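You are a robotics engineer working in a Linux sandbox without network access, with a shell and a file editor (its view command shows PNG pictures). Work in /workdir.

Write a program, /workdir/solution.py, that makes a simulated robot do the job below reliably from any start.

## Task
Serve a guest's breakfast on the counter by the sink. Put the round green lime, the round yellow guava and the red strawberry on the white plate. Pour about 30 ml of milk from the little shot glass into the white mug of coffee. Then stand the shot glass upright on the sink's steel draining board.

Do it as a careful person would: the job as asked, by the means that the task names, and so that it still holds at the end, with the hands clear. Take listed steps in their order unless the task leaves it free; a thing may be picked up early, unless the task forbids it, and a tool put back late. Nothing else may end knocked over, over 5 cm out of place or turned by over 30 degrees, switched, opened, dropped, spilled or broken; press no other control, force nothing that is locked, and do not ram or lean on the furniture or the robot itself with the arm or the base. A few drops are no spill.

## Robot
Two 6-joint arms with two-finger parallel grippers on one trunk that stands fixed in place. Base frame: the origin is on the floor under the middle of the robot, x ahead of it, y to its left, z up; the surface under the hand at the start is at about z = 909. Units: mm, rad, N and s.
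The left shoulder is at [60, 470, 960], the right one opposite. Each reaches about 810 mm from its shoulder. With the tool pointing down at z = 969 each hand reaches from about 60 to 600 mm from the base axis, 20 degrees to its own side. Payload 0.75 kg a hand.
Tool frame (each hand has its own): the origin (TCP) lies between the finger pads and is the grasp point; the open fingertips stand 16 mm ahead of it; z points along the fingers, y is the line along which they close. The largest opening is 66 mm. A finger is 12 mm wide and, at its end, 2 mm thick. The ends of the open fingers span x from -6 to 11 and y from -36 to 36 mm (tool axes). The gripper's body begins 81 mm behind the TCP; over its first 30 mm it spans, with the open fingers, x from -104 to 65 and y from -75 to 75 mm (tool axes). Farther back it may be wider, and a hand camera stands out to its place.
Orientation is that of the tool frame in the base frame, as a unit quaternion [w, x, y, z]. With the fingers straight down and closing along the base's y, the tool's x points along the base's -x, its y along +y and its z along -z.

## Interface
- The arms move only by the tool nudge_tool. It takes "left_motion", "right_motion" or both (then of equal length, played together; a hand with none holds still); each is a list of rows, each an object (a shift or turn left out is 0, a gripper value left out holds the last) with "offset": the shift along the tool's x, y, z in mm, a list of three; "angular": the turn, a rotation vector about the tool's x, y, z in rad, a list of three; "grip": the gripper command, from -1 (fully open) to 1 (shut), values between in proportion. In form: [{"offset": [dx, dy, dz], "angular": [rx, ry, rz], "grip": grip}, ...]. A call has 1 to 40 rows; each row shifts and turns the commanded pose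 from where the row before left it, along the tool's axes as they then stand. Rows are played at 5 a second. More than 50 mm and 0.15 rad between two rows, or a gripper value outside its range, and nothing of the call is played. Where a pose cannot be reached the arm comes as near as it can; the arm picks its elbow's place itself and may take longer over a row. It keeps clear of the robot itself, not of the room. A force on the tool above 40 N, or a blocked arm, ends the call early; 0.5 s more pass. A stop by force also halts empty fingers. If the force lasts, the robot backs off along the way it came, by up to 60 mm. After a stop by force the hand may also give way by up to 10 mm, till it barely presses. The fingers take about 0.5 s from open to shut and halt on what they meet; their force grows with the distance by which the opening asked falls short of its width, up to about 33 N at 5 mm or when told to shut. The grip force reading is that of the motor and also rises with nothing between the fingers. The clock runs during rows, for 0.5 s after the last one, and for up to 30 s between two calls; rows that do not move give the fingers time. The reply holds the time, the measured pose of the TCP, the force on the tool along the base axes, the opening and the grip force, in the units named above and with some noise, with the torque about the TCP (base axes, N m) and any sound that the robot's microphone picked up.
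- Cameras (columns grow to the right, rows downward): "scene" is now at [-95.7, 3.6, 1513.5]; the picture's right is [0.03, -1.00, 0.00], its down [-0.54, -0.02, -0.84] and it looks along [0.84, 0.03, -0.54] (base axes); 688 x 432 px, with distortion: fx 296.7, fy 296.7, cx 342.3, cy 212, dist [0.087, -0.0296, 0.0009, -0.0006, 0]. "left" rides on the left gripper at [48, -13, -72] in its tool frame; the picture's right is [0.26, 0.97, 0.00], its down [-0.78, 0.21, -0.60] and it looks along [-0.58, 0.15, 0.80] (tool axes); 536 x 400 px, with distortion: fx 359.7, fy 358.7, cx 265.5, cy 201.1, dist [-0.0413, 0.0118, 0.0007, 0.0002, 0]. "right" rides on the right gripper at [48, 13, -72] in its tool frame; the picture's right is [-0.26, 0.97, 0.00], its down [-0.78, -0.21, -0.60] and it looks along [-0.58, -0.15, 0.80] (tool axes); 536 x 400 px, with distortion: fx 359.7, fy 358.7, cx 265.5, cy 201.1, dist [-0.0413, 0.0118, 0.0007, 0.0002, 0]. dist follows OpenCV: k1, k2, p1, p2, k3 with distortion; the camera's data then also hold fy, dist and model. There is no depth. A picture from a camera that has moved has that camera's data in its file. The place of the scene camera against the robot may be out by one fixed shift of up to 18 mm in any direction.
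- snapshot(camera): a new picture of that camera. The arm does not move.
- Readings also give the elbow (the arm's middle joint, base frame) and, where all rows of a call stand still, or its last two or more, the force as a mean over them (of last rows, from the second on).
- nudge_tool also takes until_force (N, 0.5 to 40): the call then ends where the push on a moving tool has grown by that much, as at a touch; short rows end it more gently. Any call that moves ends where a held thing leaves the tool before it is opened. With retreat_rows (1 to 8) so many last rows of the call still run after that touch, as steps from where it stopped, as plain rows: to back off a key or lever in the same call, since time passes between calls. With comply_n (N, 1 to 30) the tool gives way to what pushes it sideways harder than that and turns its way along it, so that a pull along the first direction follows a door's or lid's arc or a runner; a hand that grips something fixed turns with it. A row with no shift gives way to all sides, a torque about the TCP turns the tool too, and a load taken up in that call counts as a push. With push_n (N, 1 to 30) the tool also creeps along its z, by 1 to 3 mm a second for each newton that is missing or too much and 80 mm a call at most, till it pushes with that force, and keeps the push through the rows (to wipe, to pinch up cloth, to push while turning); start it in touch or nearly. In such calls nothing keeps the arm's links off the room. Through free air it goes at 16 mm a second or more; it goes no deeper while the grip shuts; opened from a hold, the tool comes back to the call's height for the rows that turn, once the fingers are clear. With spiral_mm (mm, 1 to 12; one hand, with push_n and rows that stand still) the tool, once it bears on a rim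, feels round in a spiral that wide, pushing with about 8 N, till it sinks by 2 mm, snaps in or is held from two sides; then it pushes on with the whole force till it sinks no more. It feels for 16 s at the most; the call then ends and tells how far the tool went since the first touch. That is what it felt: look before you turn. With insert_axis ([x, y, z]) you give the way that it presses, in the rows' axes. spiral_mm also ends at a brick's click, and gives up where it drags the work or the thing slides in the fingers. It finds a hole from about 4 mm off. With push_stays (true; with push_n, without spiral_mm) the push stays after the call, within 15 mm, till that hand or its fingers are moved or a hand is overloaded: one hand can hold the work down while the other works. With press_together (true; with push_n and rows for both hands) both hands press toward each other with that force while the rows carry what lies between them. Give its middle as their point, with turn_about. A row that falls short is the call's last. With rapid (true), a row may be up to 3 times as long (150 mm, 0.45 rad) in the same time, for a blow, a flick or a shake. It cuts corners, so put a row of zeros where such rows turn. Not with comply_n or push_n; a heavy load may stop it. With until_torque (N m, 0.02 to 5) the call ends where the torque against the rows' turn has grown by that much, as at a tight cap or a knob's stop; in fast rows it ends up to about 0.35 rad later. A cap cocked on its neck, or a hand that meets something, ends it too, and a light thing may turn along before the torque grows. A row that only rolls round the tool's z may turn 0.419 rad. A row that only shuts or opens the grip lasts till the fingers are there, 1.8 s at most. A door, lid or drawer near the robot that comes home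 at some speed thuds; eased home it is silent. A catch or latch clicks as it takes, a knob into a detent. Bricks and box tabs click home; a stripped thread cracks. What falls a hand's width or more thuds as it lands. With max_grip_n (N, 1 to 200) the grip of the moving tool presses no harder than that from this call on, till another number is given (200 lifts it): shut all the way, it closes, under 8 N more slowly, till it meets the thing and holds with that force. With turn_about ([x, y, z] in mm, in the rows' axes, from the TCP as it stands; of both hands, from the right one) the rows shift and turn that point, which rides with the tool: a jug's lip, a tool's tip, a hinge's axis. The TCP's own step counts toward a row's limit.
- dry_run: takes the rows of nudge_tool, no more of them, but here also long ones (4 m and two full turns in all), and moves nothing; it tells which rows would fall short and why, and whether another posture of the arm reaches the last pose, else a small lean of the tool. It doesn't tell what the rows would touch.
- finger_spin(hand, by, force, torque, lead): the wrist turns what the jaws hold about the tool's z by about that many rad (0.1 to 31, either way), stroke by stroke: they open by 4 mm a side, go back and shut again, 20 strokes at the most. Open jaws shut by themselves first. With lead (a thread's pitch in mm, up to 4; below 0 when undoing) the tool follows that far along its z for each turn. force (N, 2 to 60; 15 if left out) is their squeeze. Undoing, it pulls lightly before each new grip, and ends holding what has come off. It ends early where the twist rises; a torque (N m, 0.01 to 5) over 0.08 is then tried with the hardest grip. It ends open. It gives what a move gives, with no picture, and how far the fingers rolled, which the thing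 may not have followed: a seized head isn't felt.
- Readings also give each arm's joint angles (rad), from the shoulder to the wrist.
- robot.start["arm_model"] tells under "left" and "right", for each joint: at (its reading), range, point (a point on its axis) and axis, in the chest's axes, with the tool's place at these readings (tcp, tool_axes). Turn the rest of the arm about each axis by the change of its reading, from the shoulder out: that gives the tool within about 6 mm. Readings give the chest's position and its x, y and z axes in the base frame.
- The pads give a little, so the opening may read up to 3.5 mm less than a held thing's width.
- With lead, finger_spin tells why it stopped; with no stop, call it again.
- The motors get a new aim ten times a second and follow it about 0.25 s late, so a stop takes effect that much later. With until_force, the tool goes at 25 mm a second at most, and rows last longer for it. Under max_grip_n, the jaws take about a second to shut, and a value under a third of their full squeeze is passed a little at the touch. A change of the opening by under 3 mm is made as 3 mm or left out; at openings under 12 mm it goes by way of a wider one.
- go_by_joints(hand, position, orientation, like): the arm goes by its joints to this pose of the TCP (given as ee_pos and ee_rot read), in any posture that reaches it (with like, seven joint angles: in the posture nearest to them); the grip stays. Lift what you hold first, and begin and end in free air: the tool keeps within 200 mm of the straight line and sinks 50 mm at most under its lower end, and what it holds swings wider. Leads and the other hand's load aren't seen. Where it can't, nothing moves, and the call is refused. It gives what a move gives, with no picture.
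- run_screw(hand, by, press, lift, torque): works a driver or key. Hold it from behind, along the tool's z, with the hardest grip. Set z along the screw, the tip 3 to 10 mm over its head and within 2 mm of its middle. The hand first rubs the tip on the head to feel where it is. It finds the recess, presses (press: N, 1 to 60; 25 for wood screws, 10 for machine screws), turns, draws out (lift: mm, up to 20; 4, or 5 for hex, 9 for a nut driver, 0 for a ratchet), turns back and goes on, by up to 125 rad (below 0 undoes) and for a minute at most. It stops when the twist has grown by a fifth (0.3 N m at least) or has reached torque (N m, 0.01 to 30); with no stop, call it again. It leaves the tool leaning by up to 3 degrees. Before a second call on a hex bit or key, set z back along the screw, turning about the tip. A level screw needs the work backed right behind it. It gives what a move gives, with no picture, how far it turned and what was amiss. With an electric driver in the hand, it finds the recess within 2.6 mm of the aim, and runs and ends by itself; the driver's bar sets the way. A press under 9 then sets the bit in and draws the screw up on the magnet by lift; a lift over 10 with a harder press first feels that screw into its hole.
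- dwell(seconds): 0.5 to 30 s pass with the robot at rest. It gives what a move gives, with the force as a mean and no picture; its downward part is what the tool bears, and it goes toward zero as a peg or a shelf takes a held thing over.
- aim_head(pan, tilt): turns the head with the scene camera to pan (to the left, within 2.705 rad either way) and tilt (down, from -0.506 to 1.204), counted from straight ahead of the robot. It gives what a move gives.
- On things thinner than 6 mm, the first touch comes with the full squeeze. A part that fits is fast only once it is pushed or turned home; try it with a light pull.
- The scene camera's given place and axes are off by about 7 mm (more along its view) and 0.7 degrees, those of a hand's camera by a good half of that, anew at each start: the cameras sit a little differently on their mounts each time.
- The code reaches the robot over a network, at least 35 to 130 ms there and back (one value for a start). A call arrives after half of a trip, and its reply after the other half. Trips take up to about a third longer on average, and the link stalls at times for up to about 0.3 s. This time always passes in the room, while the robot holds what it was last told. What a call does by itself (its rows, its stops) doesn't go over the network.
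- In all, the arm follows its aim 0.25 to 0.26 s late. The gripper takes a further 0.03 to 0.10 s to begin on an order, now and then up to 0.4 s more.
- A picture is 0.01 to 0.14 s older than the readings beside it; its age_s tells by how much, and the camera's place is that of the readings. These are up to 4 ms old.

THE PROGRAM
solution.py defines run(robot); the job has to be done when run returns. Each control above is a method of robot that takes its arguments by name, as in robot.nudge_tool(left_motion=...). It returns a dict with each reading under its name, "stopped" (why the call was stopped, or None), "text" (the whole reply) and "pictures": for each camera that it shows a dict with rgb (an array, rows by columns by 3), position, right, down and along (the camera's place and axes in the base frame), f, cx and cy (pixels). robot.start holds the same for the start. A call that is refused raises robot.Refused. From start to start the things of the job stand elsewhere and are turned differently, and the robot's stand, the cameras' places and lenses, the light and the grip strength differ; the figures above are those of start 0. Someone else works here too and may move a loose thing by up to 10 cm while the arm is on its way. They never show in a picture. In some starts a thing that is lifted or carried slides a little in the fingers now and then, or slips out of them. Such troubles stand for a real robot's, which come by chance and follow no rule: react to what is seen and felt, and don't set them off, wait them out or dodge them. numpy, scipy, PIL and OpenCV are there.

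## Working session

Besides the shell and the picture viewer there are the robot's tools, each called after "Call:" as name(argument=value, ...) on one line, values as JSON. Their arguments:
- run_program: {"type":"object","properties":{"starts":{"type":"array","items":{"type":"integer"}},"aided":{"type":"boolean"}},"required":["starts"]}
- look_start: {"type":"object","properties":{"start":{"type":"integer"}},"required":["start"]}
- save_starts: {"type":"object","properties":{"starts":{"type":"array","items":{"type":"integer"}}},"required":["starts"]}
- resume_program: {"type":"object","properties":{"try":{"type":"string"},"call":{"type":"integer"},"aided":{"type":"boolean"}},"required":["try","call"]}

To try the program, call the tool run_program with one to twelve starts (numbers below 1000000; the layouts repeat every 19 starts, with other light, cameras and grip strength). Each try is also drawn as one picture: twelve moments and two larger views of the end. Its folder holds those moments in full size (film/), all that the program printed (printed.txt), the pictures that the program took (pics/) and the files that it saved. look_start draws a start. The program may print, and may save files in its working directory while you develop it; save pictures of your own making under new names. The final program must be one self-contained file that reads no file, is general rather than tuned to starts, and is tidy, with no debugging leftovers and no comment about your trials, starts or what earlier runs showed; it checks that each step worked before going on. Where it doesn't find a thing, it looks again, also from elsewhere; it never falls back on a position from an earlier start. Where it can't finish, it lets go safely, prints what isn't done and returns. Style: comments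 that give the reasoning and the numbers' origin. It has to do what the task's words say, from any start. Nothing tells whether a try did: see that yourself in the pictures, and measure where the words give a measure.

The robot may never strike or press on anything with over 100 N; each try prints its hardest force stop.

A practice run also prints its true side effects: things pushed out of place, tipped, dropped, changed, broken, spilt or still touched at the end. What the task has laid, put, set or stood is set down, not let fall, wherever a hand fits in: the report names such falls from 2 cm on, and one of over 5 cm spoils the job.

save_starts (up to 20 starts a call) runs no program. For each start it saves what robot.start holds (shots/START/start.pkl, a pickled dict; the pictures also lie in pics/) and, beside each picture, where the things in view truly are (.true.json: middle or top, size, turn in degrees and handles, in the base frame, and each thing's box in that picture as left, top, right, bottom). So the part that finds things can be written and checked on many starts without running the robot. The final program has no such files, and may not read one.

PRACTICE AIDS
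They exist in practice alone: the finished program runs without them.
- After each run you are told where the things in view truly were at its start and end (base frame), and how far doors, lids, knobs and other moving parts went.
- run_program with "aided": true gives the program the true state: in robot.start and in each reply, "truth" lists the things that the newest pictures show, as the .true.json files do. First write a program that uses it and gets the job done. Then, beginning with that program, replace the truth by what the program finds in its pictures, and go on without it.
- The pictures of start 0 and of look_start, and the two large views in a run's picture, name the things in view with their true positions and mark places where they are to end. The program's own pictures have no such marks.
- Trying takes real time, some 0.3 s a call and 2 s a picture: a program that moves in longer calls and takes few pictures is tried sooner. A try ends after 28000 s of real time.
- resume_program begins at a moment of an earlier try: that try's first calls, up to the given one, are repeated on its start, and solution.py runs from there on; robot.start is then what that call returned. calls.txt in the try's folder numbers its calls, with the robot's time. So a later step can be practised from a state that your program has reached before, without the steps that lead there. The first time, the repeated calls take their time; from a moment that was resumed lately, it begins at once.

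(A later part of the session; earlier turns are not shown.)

```bash
cd /workdir && cat dev/p1.py dev/p2.py
```

```text
"""Serve breakfast: fruit on the plate, 30 ml of milk in the coffee, glass on the draining board.

The scene camera finds things to within a centimetre or two. The hand cameras then measure them
against the fingers, from close by, where the few degrees that a hand is off no longer count.
The right hand moves the fruit; the left hand pours in steps and reads the milk's level between.
Units: mm, ml, N and rad, in the base frame unless said otherwise.
"""
import math

import cv2
import numpy as np
from scipy.optimize import brentq
from scipy.spatial.transform import Rotation

# ---------------------------------------------------------------------------------------------
# The things' measured sizes. Heights count from the counter.

COUNTER = 923.0                       # height of the counter and of the draining board
UP = np.array([0.0, 0.0, 1.0])
FRUITS = {                            # length, width, height
    "lime": (45.0, 39.0, 41.0),
    "guava": (50.0, 44.0, 46.0),
    "strawberry": (37.0, 29.0, 29.0),
}
PLATE_RADIUS, PLATE_HEIGHT = 94.5, 23.0
PLATE_SEEMS = 98.6                    # its radius to a true scene camera, with blur and shadow
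PLATE_FLAT, PLATE_FLOOR = 52.0, 8.0                      # its flat middle: radius, height
MUG_RADIUS, MUG_BORE, MUG_HEIGHT = 40.0, 36.0, 88.0      # outer and inner radius, height
HANDLE_REACH, HANDLE_TOP = 78.0, 78.0                    # from the mug's axis; height
BOTTLE_RADIUS, BOTTLE_HEIGHT = 33.0, 243.0
GLASS_HEIGHT, GLASS_RIM, GLASS_FOOT = 80.0, 20.0, 16.5   # outer radii at the rim and the foot
GLASS_FLOOR = 12.0                    # the milk begins above the thick foot
GLASS_WALL = 3.1                      # from the bore: half way up, 1 mm of level is 0.77 ml
BOARD_FROM_CORNER = (125.0, 100.0)    # the board's middle, from the steel's front right corner
BASIN_FROM_CORNER = 205.0             # the basin's right edge, from the steel's
CLUTTER_HEIGHT = 70.0                 # the hot plate, the tallest thing round the fruit

# The outline of a fingertip as the hand camera sees it: (x, y beyond the pad's face, z), tool axes.
FINGERTIP = np.array([(11.2, 9.3, 0.0), (8.4, 0.0, 16.0), (-1.6, 0.0, 16.0), (-4.6, 0.0, 0.0)])
FINGER_FACE = np.array([(8.0, 3.0, 5.0), (0.0, 1.0, 8.0), (0.0, 1.0, -15.0), (10.0, 4.0, -15.0)])
FINGER_GREY = np.array([1.05, 1.0, 0.92])     # its colour, as the mean of many cameras sees it
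WHITE = np.full(3, 225.0)                     # a lit white wall in a well exposed picture


class Trouble(Exception):
    """A step did not work as meant; whoever catches this looks again or gives up."""


# ---------------------------------------------------------------------------------------------
# Geometry

def unit(v):
    return v / np.linalg.norm(v, axis=-1, keepdims=True)


def turn(rotvec):
    return Rotation.from_rotvec(rotvec).as_matrix()


def turn_of(matrix):
    return Rotation.from_matrix(matrix).as_rotvec()


def level(heading):
    """The level unit vector with this heading."""
    return np.array([math.cos(heading), math.sin(heading), 0.0])


def heading_of(v):
    return math.atan2(v[1], v[0])


def apart(a, b):
    """Distance as seen from above."""
    return math.hypot(a[0] - b[0], a[1] - b[1])


def on_counter(xy, height=0.0):
    return np.array([xy[0], xy[1], COUNTER + height])


def tool_axes(heading, pitch):
    """Fingers along the heading and pitched down, closing level, with the camera underneath."""
    z = math.cos(pitch) * level(heading) - math.sin(pitch) * UP
    y = np.cross(UP, level(heading))
    return np.stack([np.cross(y, z), y, z], axis=1)


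def arc(radius, height, start=-180.0, stop=180.0, n=24):
    """Points on a level circle; the angles are degrees from x, which faces the camera."""
    a = np.radians(np.linspace(start, stop, n, endpoint=stop - start < 360))
    return np.stack([radius * np.cos(a), radius * np.sin(a), np.full(n, float(height))], axis=1)


def line(a, b, n):
    return np.linspace(np.array(a, float), np.array(b, float), n)


def ramp(x, zero, one):
    """0 at `zero` and 1 at `one`, straight between: a soft threshold."""
    return np.clip((x - zero) / (one - zero), 0.0, 1.0)


# ---------------------------------------------------------------------------------------------
# Pictures

class View:
    """A picture with its camera. `shift` corrects the camera's place, `white` its colour cast."""

    def __init__(self, picture, shift=0.0, white=WHITE):
        self.rgb = np.asarray(picture["rgb"], np.float32)
        self.eye = np.array(picture["position"], float) + shift
        self.axes = np.stack([picture["right"], picture["down"], picture["along"]], axis=1)
        self.matrix = np.array([[picture["f"], 0, picture["cx"]],
                                [0, picture.get("fy", picture["f"]), picture["cy"]], [0, 0, 1.0]])
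        self.dist = np.array(picture.get("dist", np.zeros(5)), float)
        self.set_white(white)

    def set_white(self, white):
        """Colour as logarithms against white, which shade and exposure leave nearly alone."""
        smooth = cv2.GaussianBlur(self.rgb, (0, 0), 0.6)
        r, g, b = np.moveaxis(np.log((smooth + 4) / (white + 4)).astype(np.float32), -1, 0)
        self.red, self.yellow, self.light = r - g, g - b, g

    def project(self, points):
        q = (points - self.eye) @ self.axes
        depth = np.maximum(q[..., 2], 1.0)
        x, y = q[..., 0] / depth, q[..., 1] / depth
        k1, k2, p1, p2, k3 = self.dist
        rr = np.minimum(x * x + y * y, 2.2)      # the lens model folds back beyond the corners
        gain = 1 + rr * (k1 + rr * (k2 + rr * k3))
        u = x * gain + 2 * p1 * x * y + p2 * (rr + 2 * x * x)
        v = y * gain + 2 * p2 * x * y + p1 * (rr + 2 * y * y)
        return np.stack([u, v], axis=-1) * self.matrix[[0, 1], [0, 1]] + self.matrix[:2, 2]

    def rays(self, pixels):
        flat = cv2.undistortPoints(np.array(pixels, float).reshape(-1, 1, 2), self.matrix, self.dist)
        return unit(np.c_[flat.reshape(-1, 2), np.ones(len(flat))] @ self.axes.T)

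    def at_height(self, ray, z):
        return self.eye + ray * (z - self.eye[2]) / min(ray[2], -1e-3)

    def outline(self, points, grow=0):
        """Mask of the convex outline of these points."""
        mask = np.zeros(self.light.shape, np.uint8)
        hull = cv2.convexHull(np.clip(self.project(points), -5000, 5000).round().astype(np.int32))
        cv2.fillConvexPoly(mask, hull, 1)
        return cv2.dilate(mask, np.ones((2 * grow + 1,) * 2, np.uint8)) > 0

    def facing(self, origins, points, axes=UP):
        """Places a round thing's points at each origin, its x facing the camera, z on its axis."""
        axes = np.broadcast_to(axes, origins.shape)
        y = unit(np.cross(axes, self.eye - origins))
        return origins[:, None] + points @ np.stack([np.cross(y, axes), y, axes], axis=1)


def sample(image, pixels):
    """The image at a table of pixels (rows x columns x 2); NaN outside of it."""
    pixels = np.ascontiguousarray(pixels, np.float32)
    return cv2.remap(np.asarray(image, np.float32), pixels, None, cv2.INTER_LINEAR,
                     borderMode=cv2.BORDER_CONSTANT, borderValue=(math.nan,) * 4)


def row_means(values, hidden=0.0):
    """Mean of each row without its NaNs; `hidden` where over three quarters are NaN."""
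    seen = np.isfinite(values).sum(axis=1)
    means = np.nansum(values, axis=1) / np.maximum(seen, 1)
    return np.where(seen * 4 >= values.shape[1], means, hidden)


def best_on_grid(score, x_range, y_range, step):
    """The point of the counter that scores best, by a coarse grid and a fine one round its best."""
    for _ in range(2):
        xs, ys = np.meshgrid(np.arange(*x_range, step), np.arange(*y_range, step))
        spots = np.stack([xs.ravel(), ys.ravel(), np.full(xs.size, COUNTER)], axis=1)
        scores = np.concatenate([score(part) for part in np.array_split(spots, len(spots) // 4000 + 1)])
        best = spots[np.argmax(scores)]
        x_range, y_range = [(c - 1.5 * step, c + 1.5 * step) for c in best[:2]]
        step /= 6
    return best, float(scores.max())


# ---------------------------------------------------------------------------------------------
# Finding things in the scene camera's picture
#
# Against the white wall, (red, yellow) of View.set_white measure: tile (0.25, 0.29), china, milk
# and steel (0.02, 0.03 to 0.10), lime (-0.34, 1.08), guava (0.04, 0.98), strawberry (1.2, 0.23),
# bottle caps (-0.13, 1.07). The thresholds lie about half way between these.

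WORK_X, WORK_Y = (200.0, 760.0), (-800.0, 520.0)     # the part of the counter the arms reach
LEFT_Y = (-350.0, WORK_Y[1])                         # and of that, the left arm


def round_about(spot):
    """The part of the counter where a thing may be that someone has moved from this spot."""
    return [(c - 135.0, c + 135.0) for c in spot[:2]]


def fruit_colour(view, name):
    if name == "strawberry":
        return (view.red > 0.62) & (view.light + view.red > -1.3)
    ripe = (view.yellow > 0.66) & (view.light > -1.3)
    if name == "lime":
        return ripe & (view.red < -0.11) & (view.red > -0.75)
    return ripe & (view.red >= -0.11) & (view.red < 0.2)


def blobs(mask, least):
    """Outlines of the mask's patches, without specks and threads."""
    mask = cv2.morphologyEx(mask.astype(np.uint8), cv2.MORPH_OPEN, np.ones((least, least), np.uint8))
    return [c[:, 0] for c in cv2.findContours(mask, cv2.RETR_EXTERNAL, cv2.CHAIN_APPROX_NONE)[0]]


def cylinder_points(foot, radius, height):
    return foot + np.vstack([arc(radius, 0.0), arc(radius, height)])


class Scene(View):
    """A picture of the counter from afar, balanced on the wall behind it unless `white` is given.

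    `hidden` are balls (x, y, z, radius) that fill a hand which stands in the picture.
    """

    def __init__(self, picture, shift=0.0, hidden=(), white=None):
        super().__init__(picture, shift)
        self.set_white(self.wall_colour() if white is None else white)
        tint = np.maximum(np.abs(self.red - 0.02), np.abs(self.yellow - 0.05))
        self.grey = ramp(tint, 0.20, 0.07)
        self.white = self.grey * ramp(self.light, -0.85, -0.35)
        self.pale = self.light - 2.5 * tint       # china about -0.3, steel -0.8, tile -1.2
        self.fruity = ramp(tint, 0.45, 0.65) * ramp(self.light + np.maximum(self.red, 0), -1.6, -1.2)
        self.tile = ramp(self.red, 0.07, 0.16) * ramp(self.red, 0.6, 0.45) * ramp(self.yellow, 0.7, 0.55)
        for *middle, radius in hidden:
            covered = self.outline(middle + (radius + 4) * np.vstack([arc(1, 0, n=8), UP, -UP]))
            self.white[covered] = self.pale[covered] = self.tile[covered] = np.nan

    def wall_colour(self):
        """The brighter half of the wall above the splashback: the rest is shadows and things."""
        wall = np.array([line((900, -600, z), (900, 600, z), 60) for z in range(1050, 1200, 15)])
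        colours = sample(self.rgb, self.project(wall)).reshape(-1, 3)
        colours = colours[np.isfinite(colours[:, 0])]
        brightness = colours.sum(axis=1)
        return np.median(colours[brightness >= np.median(brightness)], axis=0)

    def on(self, image, spots, points):
        """The image at a round thing's points (columns), for the thing standing on each spot (rows)."""
        return sample(image, self.project(self.facing(spots, points)))

    def mean(self, image, spots, points, hidden=0.0):
        return row_means(self.on(image, spots, points), hidden)

    def paler(self, spots, points, than):
        """0 to 1 for each pair of points: is the first clearly the paler? Exposure cancels out."""
        return ramp(self.on(self.pale, spots, points) - self.on(self.pale, spots, than), 0.1, 0.4)

    def fruit(self, name):
        """Middle of the patch with the fruit's colour, size and roundness, or None."""
        length, width, height = FRUITS[name]
        best, least = None, 1.0
        for outline in blobs(fruit_colour(self, name), 3):
            rays = self.rays(outline)
            mean_ray = unit(rays.mean(axis=0))
            middle = self.at_height(mean_ray, COUNTER + height / 2)
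            if not (WORK_X[0] - 40 < middle[0] < WORK_X[1] and WORK_Y[0] < middle[1] < WORK_Y[1]):
                continue
            side = unit(np.cross(mean_ray, UP))
            flat = rays @ np.stack([side, np.cross(mean_ray, side)], axis=1)
            flat = (flat * np.linalg.norm(middle - self.eye)).astype(np.float32)
            # The outline runs through the edge pixels' middles: one pixel, 2.5 mm, is missing.
            short, long = np.sort(cv2.minAreaRect(flat)[1]) + 2.5
            fill = cv2.contourArea(flat) / max(cv2.contourArea(cv2.convexHull(flat)), 1.0)
            # Smaller is forgiven sooner than larger: another fruit may hide a part of this one.
            misfit = (max((long - length) / 14, (width - long) / 16, 0) ** 2
                      + max((short - length) / 10, (width - short) / 22, 0) ** 2
                      + max(0.9 - fill, 0) ** 2 / 0.3 ** 2)
            if name != "strawberry":      # the sponge's yellow side carries a dark green pad
                ring = middle + 0.8 * length * (arc(1, 0)[:, :1] * side + arc(1, 0)[:, 1:2] * np.cross(mean_ray, side))
                pad = (self.red < -0.2) & (self.yellow < 0.55) & (self.light < -0.6)
                misfit += 6 * row_means(sample(pad, self.project(ring[None])))[0]
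            if misfit < least:
                best, least = middle, misfit
        return best

    def plate(self, area):
        """Foot of the pale disc, bare or with fruit on it, that has tile round its rim, or None."""
        # The gap between the rings allows for 6 % of scale, from an error in the camera's height.
        inside, outside = [arc(PLATE_RADIUS + d, PLATE_HEIGHT - 3, n=32) for d in (-8, 9)]
        floor = np.vstack([arc(70, 14, n=16), arc(35, PLATE_FLOOR, n=8)])
        china = ramp(self.light, -1.4, -1.0) * (1 - self.tile)
        china_or_fruit = np.maximum(china, self.fruity)

        def score(spots):
            rim = self.paler(spots, inside, outside) * self.on(china, spots, inside)
            # Where the hot plate stands close behind, there is shade in the place of tile.
            rim *= 0.4 + 0.6 * self.on(self.tile, spots, outside)
            return row_means(rim) * self.mean(china_or_fruit, spots, floor, 0.8) ** 2
        spot, value = best_on_grid(score, *area, 8.0)
        return spot if value > 0.5 else None

    def plate_rim(self, foot):
        """The plate's foot and seeming radius, from where the white ends along 72 spokes."""
        radii, spokes = np.arange(75.0, 120.0, 0.5), arc(1, 0, n=72)
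        pixels = self.project(foot + PLATE_HEIGHT * UP + spokes[:, None] * radii[:, None])
        whiteness = sample(self.light - 2 * self.red - self.yellow, pixels) + 0 * sample(self.white, pixels)
        slope = np.gradient(cv2.GaussianBlur(whiteness, (9, 1), 2), axis=1)
        seen = np.isfinite(slope).all(axis=1)
        if seen.sum() < 30:
            return foot, PLATE_SEEMS
        ends, terms = radii[slope[seen].argmin(axis=1)], np.c_[np.ones(72), spokes[:, :2]][seen]
        weights = np.ones(len(ends))
        for _ in range(6):                # spokes that end on a fruit or a shadow count less
            fit = np.linalg.lstsq(terms * weights[:, None], ends * weights, rcond=None)[0]
            weights = 1 / np.hypot(1, (ends - terms @ fit) / 4)
        return foot + (fit[1], fit[2], 0.0), fit[0]

    def mug(self, area, plate):
        """Foot of the pale cylinder, beside the plate, whose rim goes round a darker inside, or None.

        From afar the near wall hides the coffee, but the shade in the mug shows even then.
        """
        wall = np.vstack([arc(MUG_RADIUS - 1, z, -55, 55, 6) for z in (30, 55, 78)])
        front, front_bore = arc(MUG_RADIUS, MUG_HEIGHT - 10, -60, 60, 8), arc(24, MUG_HEIGHT, -60, 60, 8)
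        back, back_bore = arc(MUG_RADIUS - 2, MUG_HEIGHT, 70, 290, 12), arc(25, MUG_HEIGHT, 70, 290, 12)
        inside, outside = [np.vstack([line((0, s * r, 20), (0, s * r, 80), 5) for s in (1, -1)]
                                     + [arc(foot, z, -50, 50, 6)])
                           for r, foot, z in ((32, MUG_RADIUS, 16), (47, 46, 0))]
        china = ramp(self.pale, -0.9, -0.5)

        def score(spots):
            mouth, rim, outline = [row_means(self.paler(spots, *pairs), 0.5) for pairs in (
                (front, front_bore), (back, back_bore), (inside, outside))]
            plain = self.mean(china, spots, wall) * (1 - self.mean(self.fruity, spots, back_bore))
            free = plate is None or np.linalg.norm(spots - plate, axis=1) > PLATE_RADIUS + 15
            return free * plain ** 2 * mouth * np.sqrt(rim * outline)
        spot, value = best_on_grid(score, *area, 5.0)
        return spot if value > 0.5 else None

    def handle(self, mug):
        """Headings where the handle may stick out: all where no bare tile shows in its place."""
        loop = np.array([(58, 0, 71), (68, 0, 62), (72, 0, 48), (68, 0, 34), (58, 0, 24)], float)
        headings = np.radians(np.arange(0, 360, 10))
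        points = np.array([mug + loop @ turn(h * UP).T for h in headings])
        return headings[row_means(sample(self.white, self.project(points))) > 0.45]

    def bottles(self):
        """Feet of the bottles: a yellow-green cap with a white and green label right under it."""
        cap = ramp(self.yellow, 0.5, 0.85) * ramp(self.red, 0.1, 0.0) * ramp(self.light, -1.2, -0.8)
        label = np.maximum(self.white, ramp(self.red, -0.05, -0.25))
        top = np.vstack([arc(13, BOTTLE_HEIGHT - 3, n=12), arc(15, BOTTLE_HEIGHT - 13, -70, 70, 6)])
        body = np.vstack([arc(BOTTLE_RADIUS - 3, z, -70, 70, 5) for z in range(20, 150, 20)])
        found = []
        while len(found) < 4:
            def score(spots):
                free = np.ones(len(spots))
                for other in found:
                    free *= np.linalg.norm(spots - other, axis=1) > 1.6 * BOTTLE_RADIUS
                return free * self.mean(cap, spots, top) * self.mean(label, spots, body)
            spot, value = best_on_grid(score, (WORK_X[0], 860), WORK_Y, 9.0)
            if value < 0.4:
                break
            found.append(spot)
        return found

    def glass(self, area, mug, others):
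        """Foot of the small white body that stands out from all round it, or None.

        `others` are (foot, radius) of things where the glass cannot stand. The mug may hide a part.
        """
        milky = np.clip(self.light, -1.2, 0.0) - 0.7 * (1 - self.grey)
        hidden = milky.copy()
        if mug is not None:
            hidden[self.outline(cylinder_points(mug, MUG_RADIUS, MUG_HEIGHT), 1)] = np.nan
        body = np.vstack([arc(14, z, -50, 50, 4) for z in (17, 28, 39, 50)] + [arc(8, 62, n=4)])
        left, right = [line((0, s * 21, 15), (0, s * 24, 65), 7) for s in (1, -1)]
        below, above = arc(18, 4, -45, 45, 6), arc(22, 76, 135, 225, 6)

        def score(spots):
            values = sample(hidden, self.project(self.facing(spots, body)))
            inner = row_means(values, -2.0)
            spread = row_means(np.abs(values - inner[:, None]))
            gaps = np.array([np.minimum(inner - self.mean(hidden, spots, part, -0.9), 1.0)
                             for part in (left, right, below, above)])
            total = gaps.mean(axis=0) + 0.5 * gaps[:2].min(axis=0) - 2 * spread + 0.5 * inner
            for foot, radius in others:
                total -= 2.0 * (np.linalg.norm(spots - foot, axis=1) < radius + 12)
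            return total
        spot, value = best_on_grid(score, *area, 5.0)
        return spot - 4 * level(heading_of(spot - self.eye)) if value > 0.6 else None

    def board(self, in_front):
        """Middle of the draining board, from the corner where the sink's steel meets the tiles.

        `in_front` are (foot, radius, height) of things that may hide the steel's edges.
        """
        tile = self.tile.copy()
        for thing in in_front:
            tile[self.outline(cylinder_points(*thing), 3)] = np.nan

        def edges(d):     # points d inside the steel's front edge, its right edge and the basin's
            return (line((d, 5, 0), (d, 330, 0), 24), line((5, d, 0), (170, d, 0), 24),
                    line((150, BASIN_FROM_CORNER + d, 0), (350, BASIN_FROM_CORNER + d, 0), 16))

        def score(spots):
            front, right, basin = [
                sample(image, self.project(spots[:, None] + outer)) - sample(image, self.project(spots[:, None] + inner))
                for image, outer, inner in zip((tile, tile, self.pale), edges(-8.0), edges(8.0))]
            return row_means(front) * (row_means(right, 0.3) + row_means(ramp(basin, 0.1, 0.4))) / 2
        corner, value = best_on_grid(score, WORK_X, (-100.0, WORK_Y[1]), 6.0)
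        return corner + (*BOARD_FROM_CORNER, 0.0) if value > 0.35 else None

    def clutter(self, known):
        """Distance from each 4 mm cell of the counter to where anything but tile shows.

        `known` are (foot, radius, height) of things that are reckoned with by their own shapes.
        """
        other = (self.red < 0.14) | (self.yellow > 0.66) | (self.red > 0.62) | (self.light < -1.7)
        for thing in known:
            other &= ~self.outline(cylinder_points(*thing), 2)
        xs, ys = np.meshgrid(np.arange(*WORK_X, 4.0), np.arange(*WORK_Y, 4.0), indexing="ij")
        cells = sample(other, self.project(np.stack([xs, ys, np.full(xs.shape, COUNTER)], axis=-1))) > 0.5
        cells = cv2.morphologyEx(cells.astype(np.uint8), cv2.MORPH_OPEN, np.ones((4, 4), np.uint8))
        return 4.0 * cv2.distanceTransform(1 - cells, cv2.DIST_L2, 5)

    def things(self, not_glass=()):
        """Feet of all the things of the job that show, by name, and the board's middle.

        `not_glass` are spots where a closer look has shown that the glass is not.
        """
        found = {"board": self.board([])}
        # Things stand behind the counter's front edge, in front of which the floor shows.
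        front = WORK_X[0] if found["board"] is None else found["board"][0] - BOARD_FROM_CORNER[0] - 30
        depth = min(front, WORK_X[1] - 100), WORK_X[1]
        found["plate"] = self.plate((depth, WORK_Y))
        if found["plate"] is not None:
            found["plate"] = self.plate_rim(found["plate"])[0]
        found["mug"] = self.mug((depth, LEFT_Y), found["plate"])
        in_front = [(found["mug"], MUG_RADIUS, MUG_HEIGHT)] if found["mug"] is not None else []
        # A bottle's white label looks like a glass that stands behind the bottle.
        taken = [(foot + behind * level(heading_of(foot - self.eye)), BOTTLE_RADIUS)
                 for foot in self.bottles() for behind in (0, 50, 100)]
        taken += [thing[:2] for thing in in_front] + [(spot, GLASS_RIM) for spot in not_glass]
        taken += [(found["plate"], PLATE_RADIUS)] if found["plate"] is not None else []
        found["glass"] = self.glass((depth, LEFT_Y), found["mug"], taken)
        in_front += [(found["glass"], GLASS_RIM, GLASS_HEIGHT)] if found["glass"] is not None else []
        found["board"] = self.board(in_front)
        return {**{name: foot for name, foot in found.items() if foot is not None},
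                **self.fruits(found["plate"])}

    def fruits(self, plate):
        """Feet of the fruits that show, by name. One that lies on the plate is that much higher."""
        found = {}
        for name in FRUITS:
            middle = self.fruit(name)
            if middle is not None:
                if plate is not None and apart(middle, plate) < PLATE_RADIUS:
                    middle = self.at_height(unit(middle - self.eye), middle[2] + PLATE_FLOOR)
                found[name] = on_counter(middle)
        return found
```

```bash
cd /workdir && cat dev/p3.py dev/p4.py
```

```text
# ---------------------------------------------------------------------------------------------
# Measuring things in a hand camera's picture

def best_fit(score, spread):
    """The parameters round zero that score best, and their score.

    Random trials, thickest near zero; the best 60 breed the next round with less scatter, while
    the edges that `score(trials, reach)` compares narrow from 3 px to 1.5 px.
    """
    rng = np.random.default_rng(0)
    spread = np.array(spread, float)
    trials = rng.normal(size=(4000, len(spread))) * spread * rng.uniform(0.1, 1.2, (4000, 1))
    for i, reach in enumerate((3.0, 3.0, 2.5, 2.0, 2.0, 1.5, 1.5, 1.5)):
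        scores = score(trials, reach)
        ranks = np.argsort(0.004 * ((trials / spread) ** 2).sum(axis=1) - scores)[:60]
        best, value = trials[ranks[0]], float(scores[ranks[0]])
        parents = trials[ranks]
        scatter = 0.25 * 0.65 ** i * np.cov(parents.T) + np.diag((0.15 * 0.6 ** i * spread) ** 2)
        children = np.repeat(parents, 19, axis=0)
        trials = np.vstack([parents, children + rng.multivariate_normal(0 * spread, scatter, len(children))])
    return best, value


def path(corners, n):
    """A polyline with n pieces between each two corners."""
    return np.vstack([corners[:1]] + [line(a, b, n + 1)[1:] for a, b in zip(corners, corners[1:])])


def glass_radius(height):
    return GLASS_FOOT + (GLASS_RIM - GLASS_FOOT) * height / GLASS_HEIGHT


class CloseUp(View):
    """A hand camera's picture, with the pose (tcp, hand) that the hand had."""

    def __init__(self, picture, tcp, hand, shift=(0, 0, 0), white=WHITE):
        super().__init__(picture, hand @ shift, white)
        self.tcp, self.hand = tcp, hand
        self.blurred = {}

    def across(self, curves, reach, places=(-1, 1)):
        """(light, red, yellow) beside each piece of each curve, from its left to its right."""
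        if reach not in self.blurred:
            colour = np.dstack([self.light, self.red, self.yellow])
            self.blurred[reach] = cv2.GaussianBlur(colour, (0, 0), 0.5 * reach)
        pixels = self.project(curves)
        middles = (pixels[:, 1:] + pixels[:, :-1]) / 2
        step = reach * unit(np.diff(pixels, axis=1) + 1e-9)[..., ::-1] * (-1, 1)
        return [sample(self.blurred[reach], middles + place * step) for place in places]

    def edge(self, curves, reach, brighter=0):
        """0 to 1 for each curve: how much of it lies on an edge; with `brighter`, only on one where
        its right (1) or its left (-1) is the brighter side.

        A step of 12 % in light counts as half an edge. Neighbours are averaged first, so that
        print and grain, whose steps change sign, cancel. Outside the picture a curve counts half.
        """
        left, right = self.across(curves, reach)
        steps = right - left
        steps = (steps[:, 1:] + steps[:, :-1]) / 2
        size = np.linalg.norm(steps, axis=-1) * (brighter * steps[..., 0] >= 0)
        return np.nan_to_num(size / (size + 0.12), nan=0.45).mean(axis=1)

    def thin_line(self, curves, reach):
        """0 to 1 for each curve: how much of it lies on a thin line, dark or bright."""
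        left, middle, right = [c[..., 0] for c in self.across(curves, reach, (-1.5, 0, 1.5))]
        depth = np.abs(middle - np.clip(middle, np.minimum(left, right), np.maximum(left, right)))
        return row_means(depth / (depth + 0.15 / reach), 0.1)

    def camera_white(self, opening):
        """This camera's white, with the fingers' inner faces for a grey card."""
        faces = [(FINGER_FACE + (0, opening / 2, 0)) * (1, side, 1) for side in (1, -1)]
        left, right = [self.outline(self.tcp + face @ self.hand.T) for face in faces]
        cast = np.median(self.rgb[left | right], axis=0) / FINGER_GREY + 1
        return WHITE * np.clip(cast / cast[1], 0.85, 1.15)

    def camera_shift(self, opening):
        """Where the camera really sits (tool axes), from the outlines of the open fingertips."""
        def score(shifts, reach):
            total = 0.0
            for side in (1, -1):
                tip = (path(FINGERTIP, 6) + (0, opening / 2, 0)) * (1, side, 1)
                left, right = self.across(self.tcp + (tip - shifts[:, None]) @ self.hand.T, reach)
                total += row_means(np.tanh(side * (right - left)[..., 0])) / 2
            return total
        return best_fit(score, (4.0, 4.0, 4.0))

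    def glass_score(self, feet, axes, reach, filled):
        """How well glasses with these feet and axes, with milk up to `filled`, fit the picture."""
        def placed(points):
            return self.facing(feet, points, axes)
        # The outline is where the rays graze the wall, a little to the camera's side of its middle.
        graze = math.degrees(math.acos(GLASS_RIM / apart(self.eye, feet[0])))
        sides = [self.edge(placed(np.vstack([arc(glass_radius(z) - 0.6, z, a, a, 1)
                                             for z in np.linspace(GLASS_FLOOR, 66, 13)])), reach)
                 for a in (graze, -graze)]
        floor = self.edge(placed(arc(glass_radius(GLASS_FLOOR) - 0.6, GLASS_FLOOR, -70, 70, 13)), reach, -1)
        near, far = [self.thin_line(placed(arc(GLASS_RIM - 0.6, GLASS_HEIGHT, a - 70, a + 70, 15)), reach)
                     for a in (0, 180)]
        milk = np.vstack([arc(glass_radius(z), z, -50, 50, 5)
                          for z in np.linspace(GLASS_FLOOR + 4, max(filled - 4, GLASS_FLOOR + 5), 5)])
        pixels = self.project(placed(milk))
        tint = np.hypot(sample(self.red, pixels) - 0.04, sample(self.yellow, pixels) - 0.08)
        plain = row_means(ramp(tint, 0.30, 0.15) * ramp(sample(self.light, pixels), -1.8, -1.2), 0.95)
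        return (sides[0] + sides[1] + np.minimum(*sides) + 1.5 * floor + near + 0.7 * far) / 6.2 * plain

    def glass(self, foot, axis, spread, filled):
        """Foot, axis and score of the best fitting glass near this one.

        `spread` is how far it may lie ahead, aside and along its axis (mm), and by how much it may
        be tipped ahead and aside (rad), about the TCP: the hand is off, or the glass swings in it.
        """
        ahead = unit(np.cross(self.hand[:, 1], axis))
        frame = np.stack([ahead, np.cross(axis, ahead), axis])

        def poses(trials):
            tips = Rotation.from_rotvec(trials[:, 3:] @ frame[[1, 0]])
            return self.tcp + tips.apply(foot - self.tcp + trials[:, :3] @ frame), tips.apply(axis)
        best, value = best_fit(lambda trials, reach: self.glass_score(*poses(trials), reach, filled), spread)
        feet, axes = poses(best[None])
        return feet[0], axes[0], value

    def level_scores(self, foot, axis):
        """Heights on the glass, and for each 0 to 1: how much of its near side is a sharp edge."""
        heights = np.arange(GLASS_FLOOR + 2, GLASS_HEIGHT, 0.25)
        arcs = np.array([self.facing(foot[None], arc(glass_radius(z) - 0.6, z, -70, 70, 29), axis)[0]
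                         for z in heights])
        left, right = self.across(arcs, 2.0)
        steps = right - left
        # Less the steps 1.5 mm above and below, which takes out the fingers' soft shadows.
        steps = steps[12:-12] - (steps[6:-18] + steps[18:-6]) / 2
        heights, size = heights[12:-12], np.linalg.norm((steps[:, 1:] + steps[:, :-1]) / 2, axis=-1)
        # Near the foot, an edge with the brighter side above it is where the milk begins.
        floor = (heights < GLASS_FLOOR + 10) & (row_means((right - left)[12:-12, :, 0]) < 0)
        return heights, row_means(size / (size + 0.08)) * ~floor

    def milk_level(self, foot, axis):
        """Height of the milk in this glass, or None: the lowest sharp edge above the plain white.

        The milk's side scores under 0.4 and its edge from 0.5 up; above it anything may show through.
        """
        heights, scores = self.level_scores(foot, axis)
        sharp = scores > max(0.45, 0.7 * scores.max())
        if not sharp.any():
            return None
        first = int(np.argmax(sharp))
        return float(heights[first + np.argmax(scores[first:first + 10])])

    def fruit(self, name, foot, floor):
        """Foot and long way of the fruit nearest to `foot`, lying `floor` above the counter, or None."""
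        length, width, height = FRUITS[name]
        found = []
        for outline in blobs(fruit_colour(self, name), 7):
            rays = self.rays(cv2.convexHull(outline)[:, 0])
            ray = unit(rays.mean(axis=0))
            side = unit(np.cross(ray, self.hand[:, 0]))
            plane = np.stack([side, np.cross(ray, side)], axis=1)
            m = cv2.moments((rays @ plane / (rays @ ray)[:, None]).astype(np.float32) * 1000)
            if m["m00"] <= 0:
                continue
            ray = unit(ray + plane @ (m["m10"], m["m01"]) / m["m00"] / 1000)
            middle = self.at_height(ray, COUNTER + floor + height / 2)
            size = 2 * math.sqrt(m["m00"] / math.pi) / 1000 * np.linalg.norm(middle - self.eye)
            angle = math.atan2(2 * m["mu11"], m["mu20"] - m["mu02"]) / 2
            along = plane @ (math.cos(angle), math.sin(angle))
            if 0.6 * width < size < 1.3 * length:
                found.append((on_counter(middle), heading_of(along - ray * along[2] / ray[2]), size))
        return min(found, key=lambda f: apart(f[0], foot), default=None)

# ---------------------------------------------------------------------------------------------
# The arms. A pose is (tcp, hand): the TCP's place and the tool's axes as columns.

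SHOULDERS = {"left": np.array([60.0, 470.0, 960.0]), "right": np.array([60.0, -470.0, 960.0])}
UPPER_ARM, FOREARM, WRIST_TO_TCP = 305.9, 300.0, 200.0        # from robot.start["arm_model"]
WIDEST = 66.0
PAD = np.array([3.0, 0.0, 0.0])       # the pads' middle in the tool frame, as FINGERTIP shows


def angles_of(side, pose):
    """Waist, shoulder, elbow, forearm roll, wrist bend and wrist roll; zero is straight up."""
    tcp, hand = pose
    wrist = tcp - WRIST_TO_TCP * hand[:, 2] - SHOULDERS[side]
    elbow = math.acos(np.clip((wrist @ wrist - UPPER_ARM ** 2 - FOREARM ** 2)
                              / (2 * UPPER_ARM * FOREARM), -1, 1))
    shoulder = (math.atan2(math.hypot(*wrist[:2]), wrist[2])
                - math.atan2(FOREARM * math.sin(elbow), UPPER_ARM + FOREARM * math.cos(elbow)))
    waist = heading_of(wrist)
    rest = (turn(waist * UP) @ turn((0, shoulder + elbow, 0))).T @ hand
    return np.array([waist, shoulder, elbow, math.atan2(rest[1, 2], rest[0, 2]),
                     math.acos(np.clip(rest[2, 2], -1, 1)), math.atan2(rest[2, 1], -rest[2, 0])])


def pose_of(side, angles):
    upper = turn(angles[0] * UP) @ turn((0, angles[1], 0))
    fore = upper @ turn((0, angles[2], 0))
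    hand = fore @ Rotation.from_euler("ZYZ", angles[3:]).as_matrix()
    return SHOULDERS[side] + UPPER_ARM * upper[:, 2] + FOREARM * fore[:, 2] + WRIST_TO_TCP * hand[:, 2], hand


def strain(side, poses):
    """How far (rad) the worst pose lies outside of where the arm works well; 0 is inside.

    The limits keep 0.15 rad or more from the joints' ends, a stretched elbow and a straight wrist.
    """
    angles = np.array([angles_of(side, pose) for pose in poses])
    low, high = (-2.0, -1.4, 0.35, -1.9, 0.2, -2.85), (2.0, 1.25, 2.7, 1.9, 2.05, 2.85)
    return float(np.maximum(np.maximum(low - angles, angles - high), 0).max())


def shifted(pose, by):
    return pose[0] + by, pose[1]


def between(poses, step, swing):
    """Poses along the straight lines through `poses`, at most `step` mm and `swing` rad apart."""
    result = []
    for (a, hand_a), (b, hand_b) in zip(poses, poses[1:]):
        rotation = turn_of(hand_a.T @ hand_b)
        n = max(1, math.ceil(max(np.linalg.norm(b - a) / step, np.linalg.norm(rotation) / swing)))
        result += [(a + (b - a) * i / n, hand_a @ turn(rotation * i / n)) for i in range(1, n + 1)]
    return result


def hand_balls(opening):
    """Balls (x, y, z, radius) that fill the hand in its tool frame, measured in pictures of it."""
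    finger = [(3, 1, 10, 7), (3, 3, -4, 9)] + [
        (s * x, y, z, r) for s in (1, -1)
        for x, y, z, r in ((8, 7, -20, 10), (17, 11, -38, 13), (24, 14, -58, 15), (18, 14, -75, 16))]
    balls = [(x, s * (opening / 2 + y), z, r) for x, y, z, r in finger for s in (1, -1)]
    balls += [(x, y, -100, 21) for x in (14, -14) for y in (-55, -20, 20, 55)]      # the rail
    balls += [(56, 13, -80, 15), (56, -13, -80, 15), (-82, 0, -105, 30), (-50, 0, -112, 22)]   # camera, bracket
    return np.array(balls + [(0, 0, -140, 36), (0, 0, -175, 36)], float)


class Arm:
    """One arm, moved in absolute poses although the robot takes only steps."""

    def __init__(self, robot, side):
        self.robot, self.side = robot, side
        self.shoulder = SHOULDERS[side]
        # Up beside the counter, where the hand hides nothing from the scene camera.
        self.home = self.shoulder + (240, 0, 200), tool_axes(0.0, math.pi / 2)
        self.camera_shift, self.camera_fit = np.zeros(3), 0.0
        self.load = np.zeros((0, 4))          # balls that fill the held thing, in the tool frame
        self.read(robot.start)
        self.restart(self.pose)
        self.lost = True                      # the robot's own aim for this arm is not known yet
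        self.white = CloseUp(robot.start["pictures"][side], *self.pose).camera_white(self.opening)

    def read(self, reply):
        w, x, y, z = reply[f"{self.side}_ee_rot"]
        self.pose = np.array(reply[f"{self.side}_ee_pos"], float), Rotation.from_quat((x, y, z, w)).as_matrix()
        self.opening = reply[f"{self.side}_opening"]
        self.joints = list(reply[f"{self.side}_joint angles"])
        self.elbow = np.array(reply[f"{self.side}_elbow"], float)

    def restart(self, pose):
        self.goal = self.asked = pose         # where it is meant to be, and what the robot was told
        self.drag = np.zeros(6)               # each joint's last sense of turning, -1 to 1

    def heading_to(self, point):
        return heading_of(point - self.shoulder)

    def balls(self):
        return np.vstack([hand_balls(self.opening), self.load])

    def call(self, control, **arguments):
        try:
            reply = getattr(self.robot, control)(**arguments)
        except self.robot.Refused as refusal:
            self.restart(self.pose)
            self.lost = True
            raise Trouble(f"the {self.side} arm refused a move: {refusal}") from refusal
        self.read(reply)
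        if reply["stopped"]:
            self.restart(self.pose)           # after a stop the robot's own aim is only about here
            self.lost = True
            raise Trouble(f"the {self.side} arm stopped: {reply['stopped']}")

    def regain(self):
        """In free air: makes the robot's aim known again, by the one absolute move, to where it is."""
        if self.lost:
            x, y, z, w = Rotation.from_matrix(self.goal[1]).as_quat()
            self.call("go_by_joints", hand=self.side, position=self.goal[0].tolist(),
                      orientation=[w, x, y, z], like=self.joints)
            self.restart(self.goal)
            self.lost = False

    def lead(self, pose):
        """How far each joint is told beyond its goal, to make up for most of its friction.

        The joints lag little on their way down. Lifting, the shoulder lags by 0.0045 degrees for each
        mm of reach and the elbow by one degree; the wrist lags by 0.3 either way.
        """
        rising = np.array([0.1, 0.05, 0.1, 0.0, 0.3, 0.0])
        falling = np.array([-0.1, -0.0045 * apart(pose[0], self.shoulder), -0.9, 0.0, -0.3, 0.0])
        return np.radians(falling + (rising - falling) * (self.drag + 1) / 2)

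    def play(self, poses, **options):
        rows = []
        for tcp, hand in between([self.asked, *poses], 49.0, 0.149):      # the robot's limits for a row
            rows.append({"offset": ((tcp - self.asked[0]) @ self.asked[1]).tolist(),
                         "angular": turn_of(self.asked[1].T @ hand).tolist()})
            self.asked = tcp, hand
        for first in range(0, len(rows), 40):
            self.call("nudge_tool", **{f"{self.side}_motion": rows[first:first + 40]}, **options)

    def move(self, *poses, step=30.0, swing=0.12):
        """Through the poses in straight lines, with `step` mm and `swing` rad a row at the most."""
        told = []
        before = angles_of(self.side, self.goal)
        for pose in between([self.goal, *poses], step, swing):
            angles = angles_of(self.side, pose)
            # A joint takes up its friction over the first half degree after it turns round.
            self.drag = np.clip(self.drag + (angles - before) / math.radians(0.25), -1, 1)
            told.append(pose_of(self.side, angles + self.lead(pose)))
            before = angles
        self.goal = poses[-1]
        self.play(told)

    def settle(self, within=2.0):
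        """Adds each joint's remaining error to its command till the TCP reads near the goal."""
        for _ in range(5):
            if np.linalg.norm(self.pose[0] - self.goal[0]) < within:
                break
            error = angles_of(self.side, self.goal) - angles_of(self.side, self.pose)
            self.play([pose_of(self.side, angles_of(self.side, self.asked) + error)])

    def grip(self, opening, force=200):
        self.call("nudge_tool", max_grip_n=force,
                  **{f"{self.side}_motion": [{"grip": float(np.clip(1 - 2 * opening / WIDEST, -1, 1))}]})

    def release(self, opening=WIDEST):
        self.grip(opening)
        self.load = self.load[:0]

    def wait(self, seconds):
        self.call("dwell", seconds=seconds)

    def picture(self):
        return self.robot.snapshot(camera=self.side)["pictures"][self.side]

    def look(self):
        """A close-up by the hand's camera. With open fingers it also refines the camera's place."""
        picture = self.picture()
        if self.opening > WIDEST - 3:
            shift, fit = CloseUp(picture, *self.pose).camera_shift(self.opening)
            if fit > self.camera_fit:
                self.camera_shift, self.camera_fit = shift, fit
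        return CloseUp(picture, *self.pose, self.camera_shift, self.white)


# ---------------------------------------------------------------------------------------------
# What stands on the counter, and the ways round it

class Room:
    def __init__(self):
        self.at = {}                  # name: foot, on the counter
        self.handle = []              # headings where the mug's handle may be
        self.bottles = []
        self.clutter = None           # distances on the cells of Scene.clutter
        self.clutter_shift = np.zeros(3)

    def shift(self, by):
        self.at = {name: foot + by for name, foot in self.at.items()}
        self.bottles = [foot + by for foot in self.bottles]
        self.clutter_shift = self.clutter_shift + by

    def on_plate(self, foot, margin=0.0):
        return "plate" in self.at and apart(foot, self.at["plate"]) < PLATE_RADIUS - margin

    def floor(self, foot):
        """Height above the counter of what a fruit would lie on here. The plate's rim is a cone."""
        if not self.on_plate(foot):
            return 0.0
        return float(np.interp(apart(foot, self.at["plate"]), (PLATE_FLAT, PLATE_RADIUS),
                               (PLATE_FLOOR, PLATE_HEIGHT)))

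    def posts(self, without=()):
        """Everything as upright cylinders: (foot, radius, height)."""
        posts = [(foot, *size) for foot in self.bottles
                 for size in ((BOTTLE_RADIUS, 195.0), (18.0, BOTTLE_HEIGHT))]
        for name, foot in self.at.items():
            if name in without:
                continue
            if name in FRUITS:
                posts.append((foot, FRUITS[name][0] / 2, FRUITS[name][2] + self.floor(foot)))
            elif name == "plate":
                posts.append((foot, PLATE_RADIUS, PLATE_HEIGHT))
            elif name == "glass":
                posts.append((foot, GLASS_RIM, GLASS_HEIGHT))
            elif name == "mug":
                posts.append((foot, MUG_RADIUS, MUG_HEIGHT))
                posts += [(foot + (HANDLE_REACH - 12) * level(h), 10.0, HANDLE_TOP) for h in self.handle]
        return posts

    def gaps(self, balls, poses, without=(), clutter=True):
        """For each pose, the least room between the balls (tool frame) and anything else."""
        points = np.array([tcp + balls[:, :3] @ hand.T for tcp, hand in poses])
        posts = np.array([(*foot[:2], radius, height) for foot, radius, height in self.posts(without)])
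        beside = np.linalg.norm(points[..., None, :2] - posts[:, :2], axis=-1) - posts[:, 2]
        above = points[..., 2:] - COUNTER - posts[:, 3]
        if clutter:
            cells = ((points - self.clutter_shift)[..., :2] - (WORK_X[0], WORK_Y[0])) / 4.0
            away = np.nan_to_num(sample(self.clutter, cells[..., ::-1]), nan=100.0)
            beside = np.dstack([beside, away])
            above = np.dstack([above, points[..., 2] - COUNTER - CLUTTER_HEIGHT])
        distance = (np.hypot(np.maximum(beside, 0), np.maximum(above, 0))
                    + np.minimum(np.maximum(beside, above), 0))
        return (distance.min(axis=2) - balls[:, 3]).min(axis=1)

    def travel(self, arm, goal, room=20.0, without=(), step=30.0):
        """Moves the hand to the goal by the lowest way that leaves `room` round it and its load."""
        start, balls = arm.goal, arm.balls()
        clutter = arm.side == "right"         # the left hand works over the steel, which is flat
        middle = (start[0] + goal[0]) / 2, start[1] @ turn(turn_of(start[1].T @ goal[1]) / 2)
        inward = -level(arm.heading_to(middle[0]))
        ways = [[goal]]
        for rise in (0.0, 15.0, 30.0, 50.0, 80.0, 120.0, 170.0):
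            top = max(start[0][2], goal[0][2]) + rise
            first, halfway, last = [shifted(pose, (top - pose[0][2]) * UP) for pose in (start, middle, goal)]
            ways += [[first, shifted(halfway, aside), last, goal]
                     for aside in (0.0, 50 * inward, -50 * inward, 100 * inward)]
            # At full stretch the hand rises and sinks only if it also turns or comes inward meanwhile.
            ways += [[(first[0] + by, halfway[1]), (last[0] + by, halfway[1]), goal]
                     for by in (0.0, 30 * inward)]
        # The ends themselves may be tighter than that, and harder to reach than the arm likes.
        room = min(room, self.gaps(balls, [start, goal], without, clutter).min() - 2)
        best, most, excused = None, -math.inf, strain(arm.side, [start, goal])
        for way in ways:
            poses = between([start, *way], 15.0, 0.15)
            gap = (self.gaps(balls, poses, without, clutter).min()
                   - 200 * max(strain(arm.side, poses[::3]) - excused, 0))
            if gap > most:
                best, most = way, gap
            if gap >= room:
                break
        if most < min(room, 0.0):
            raise Trouble(f"the {arm.side} hand has no free way")
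        arm.move(*best, step=step)
```

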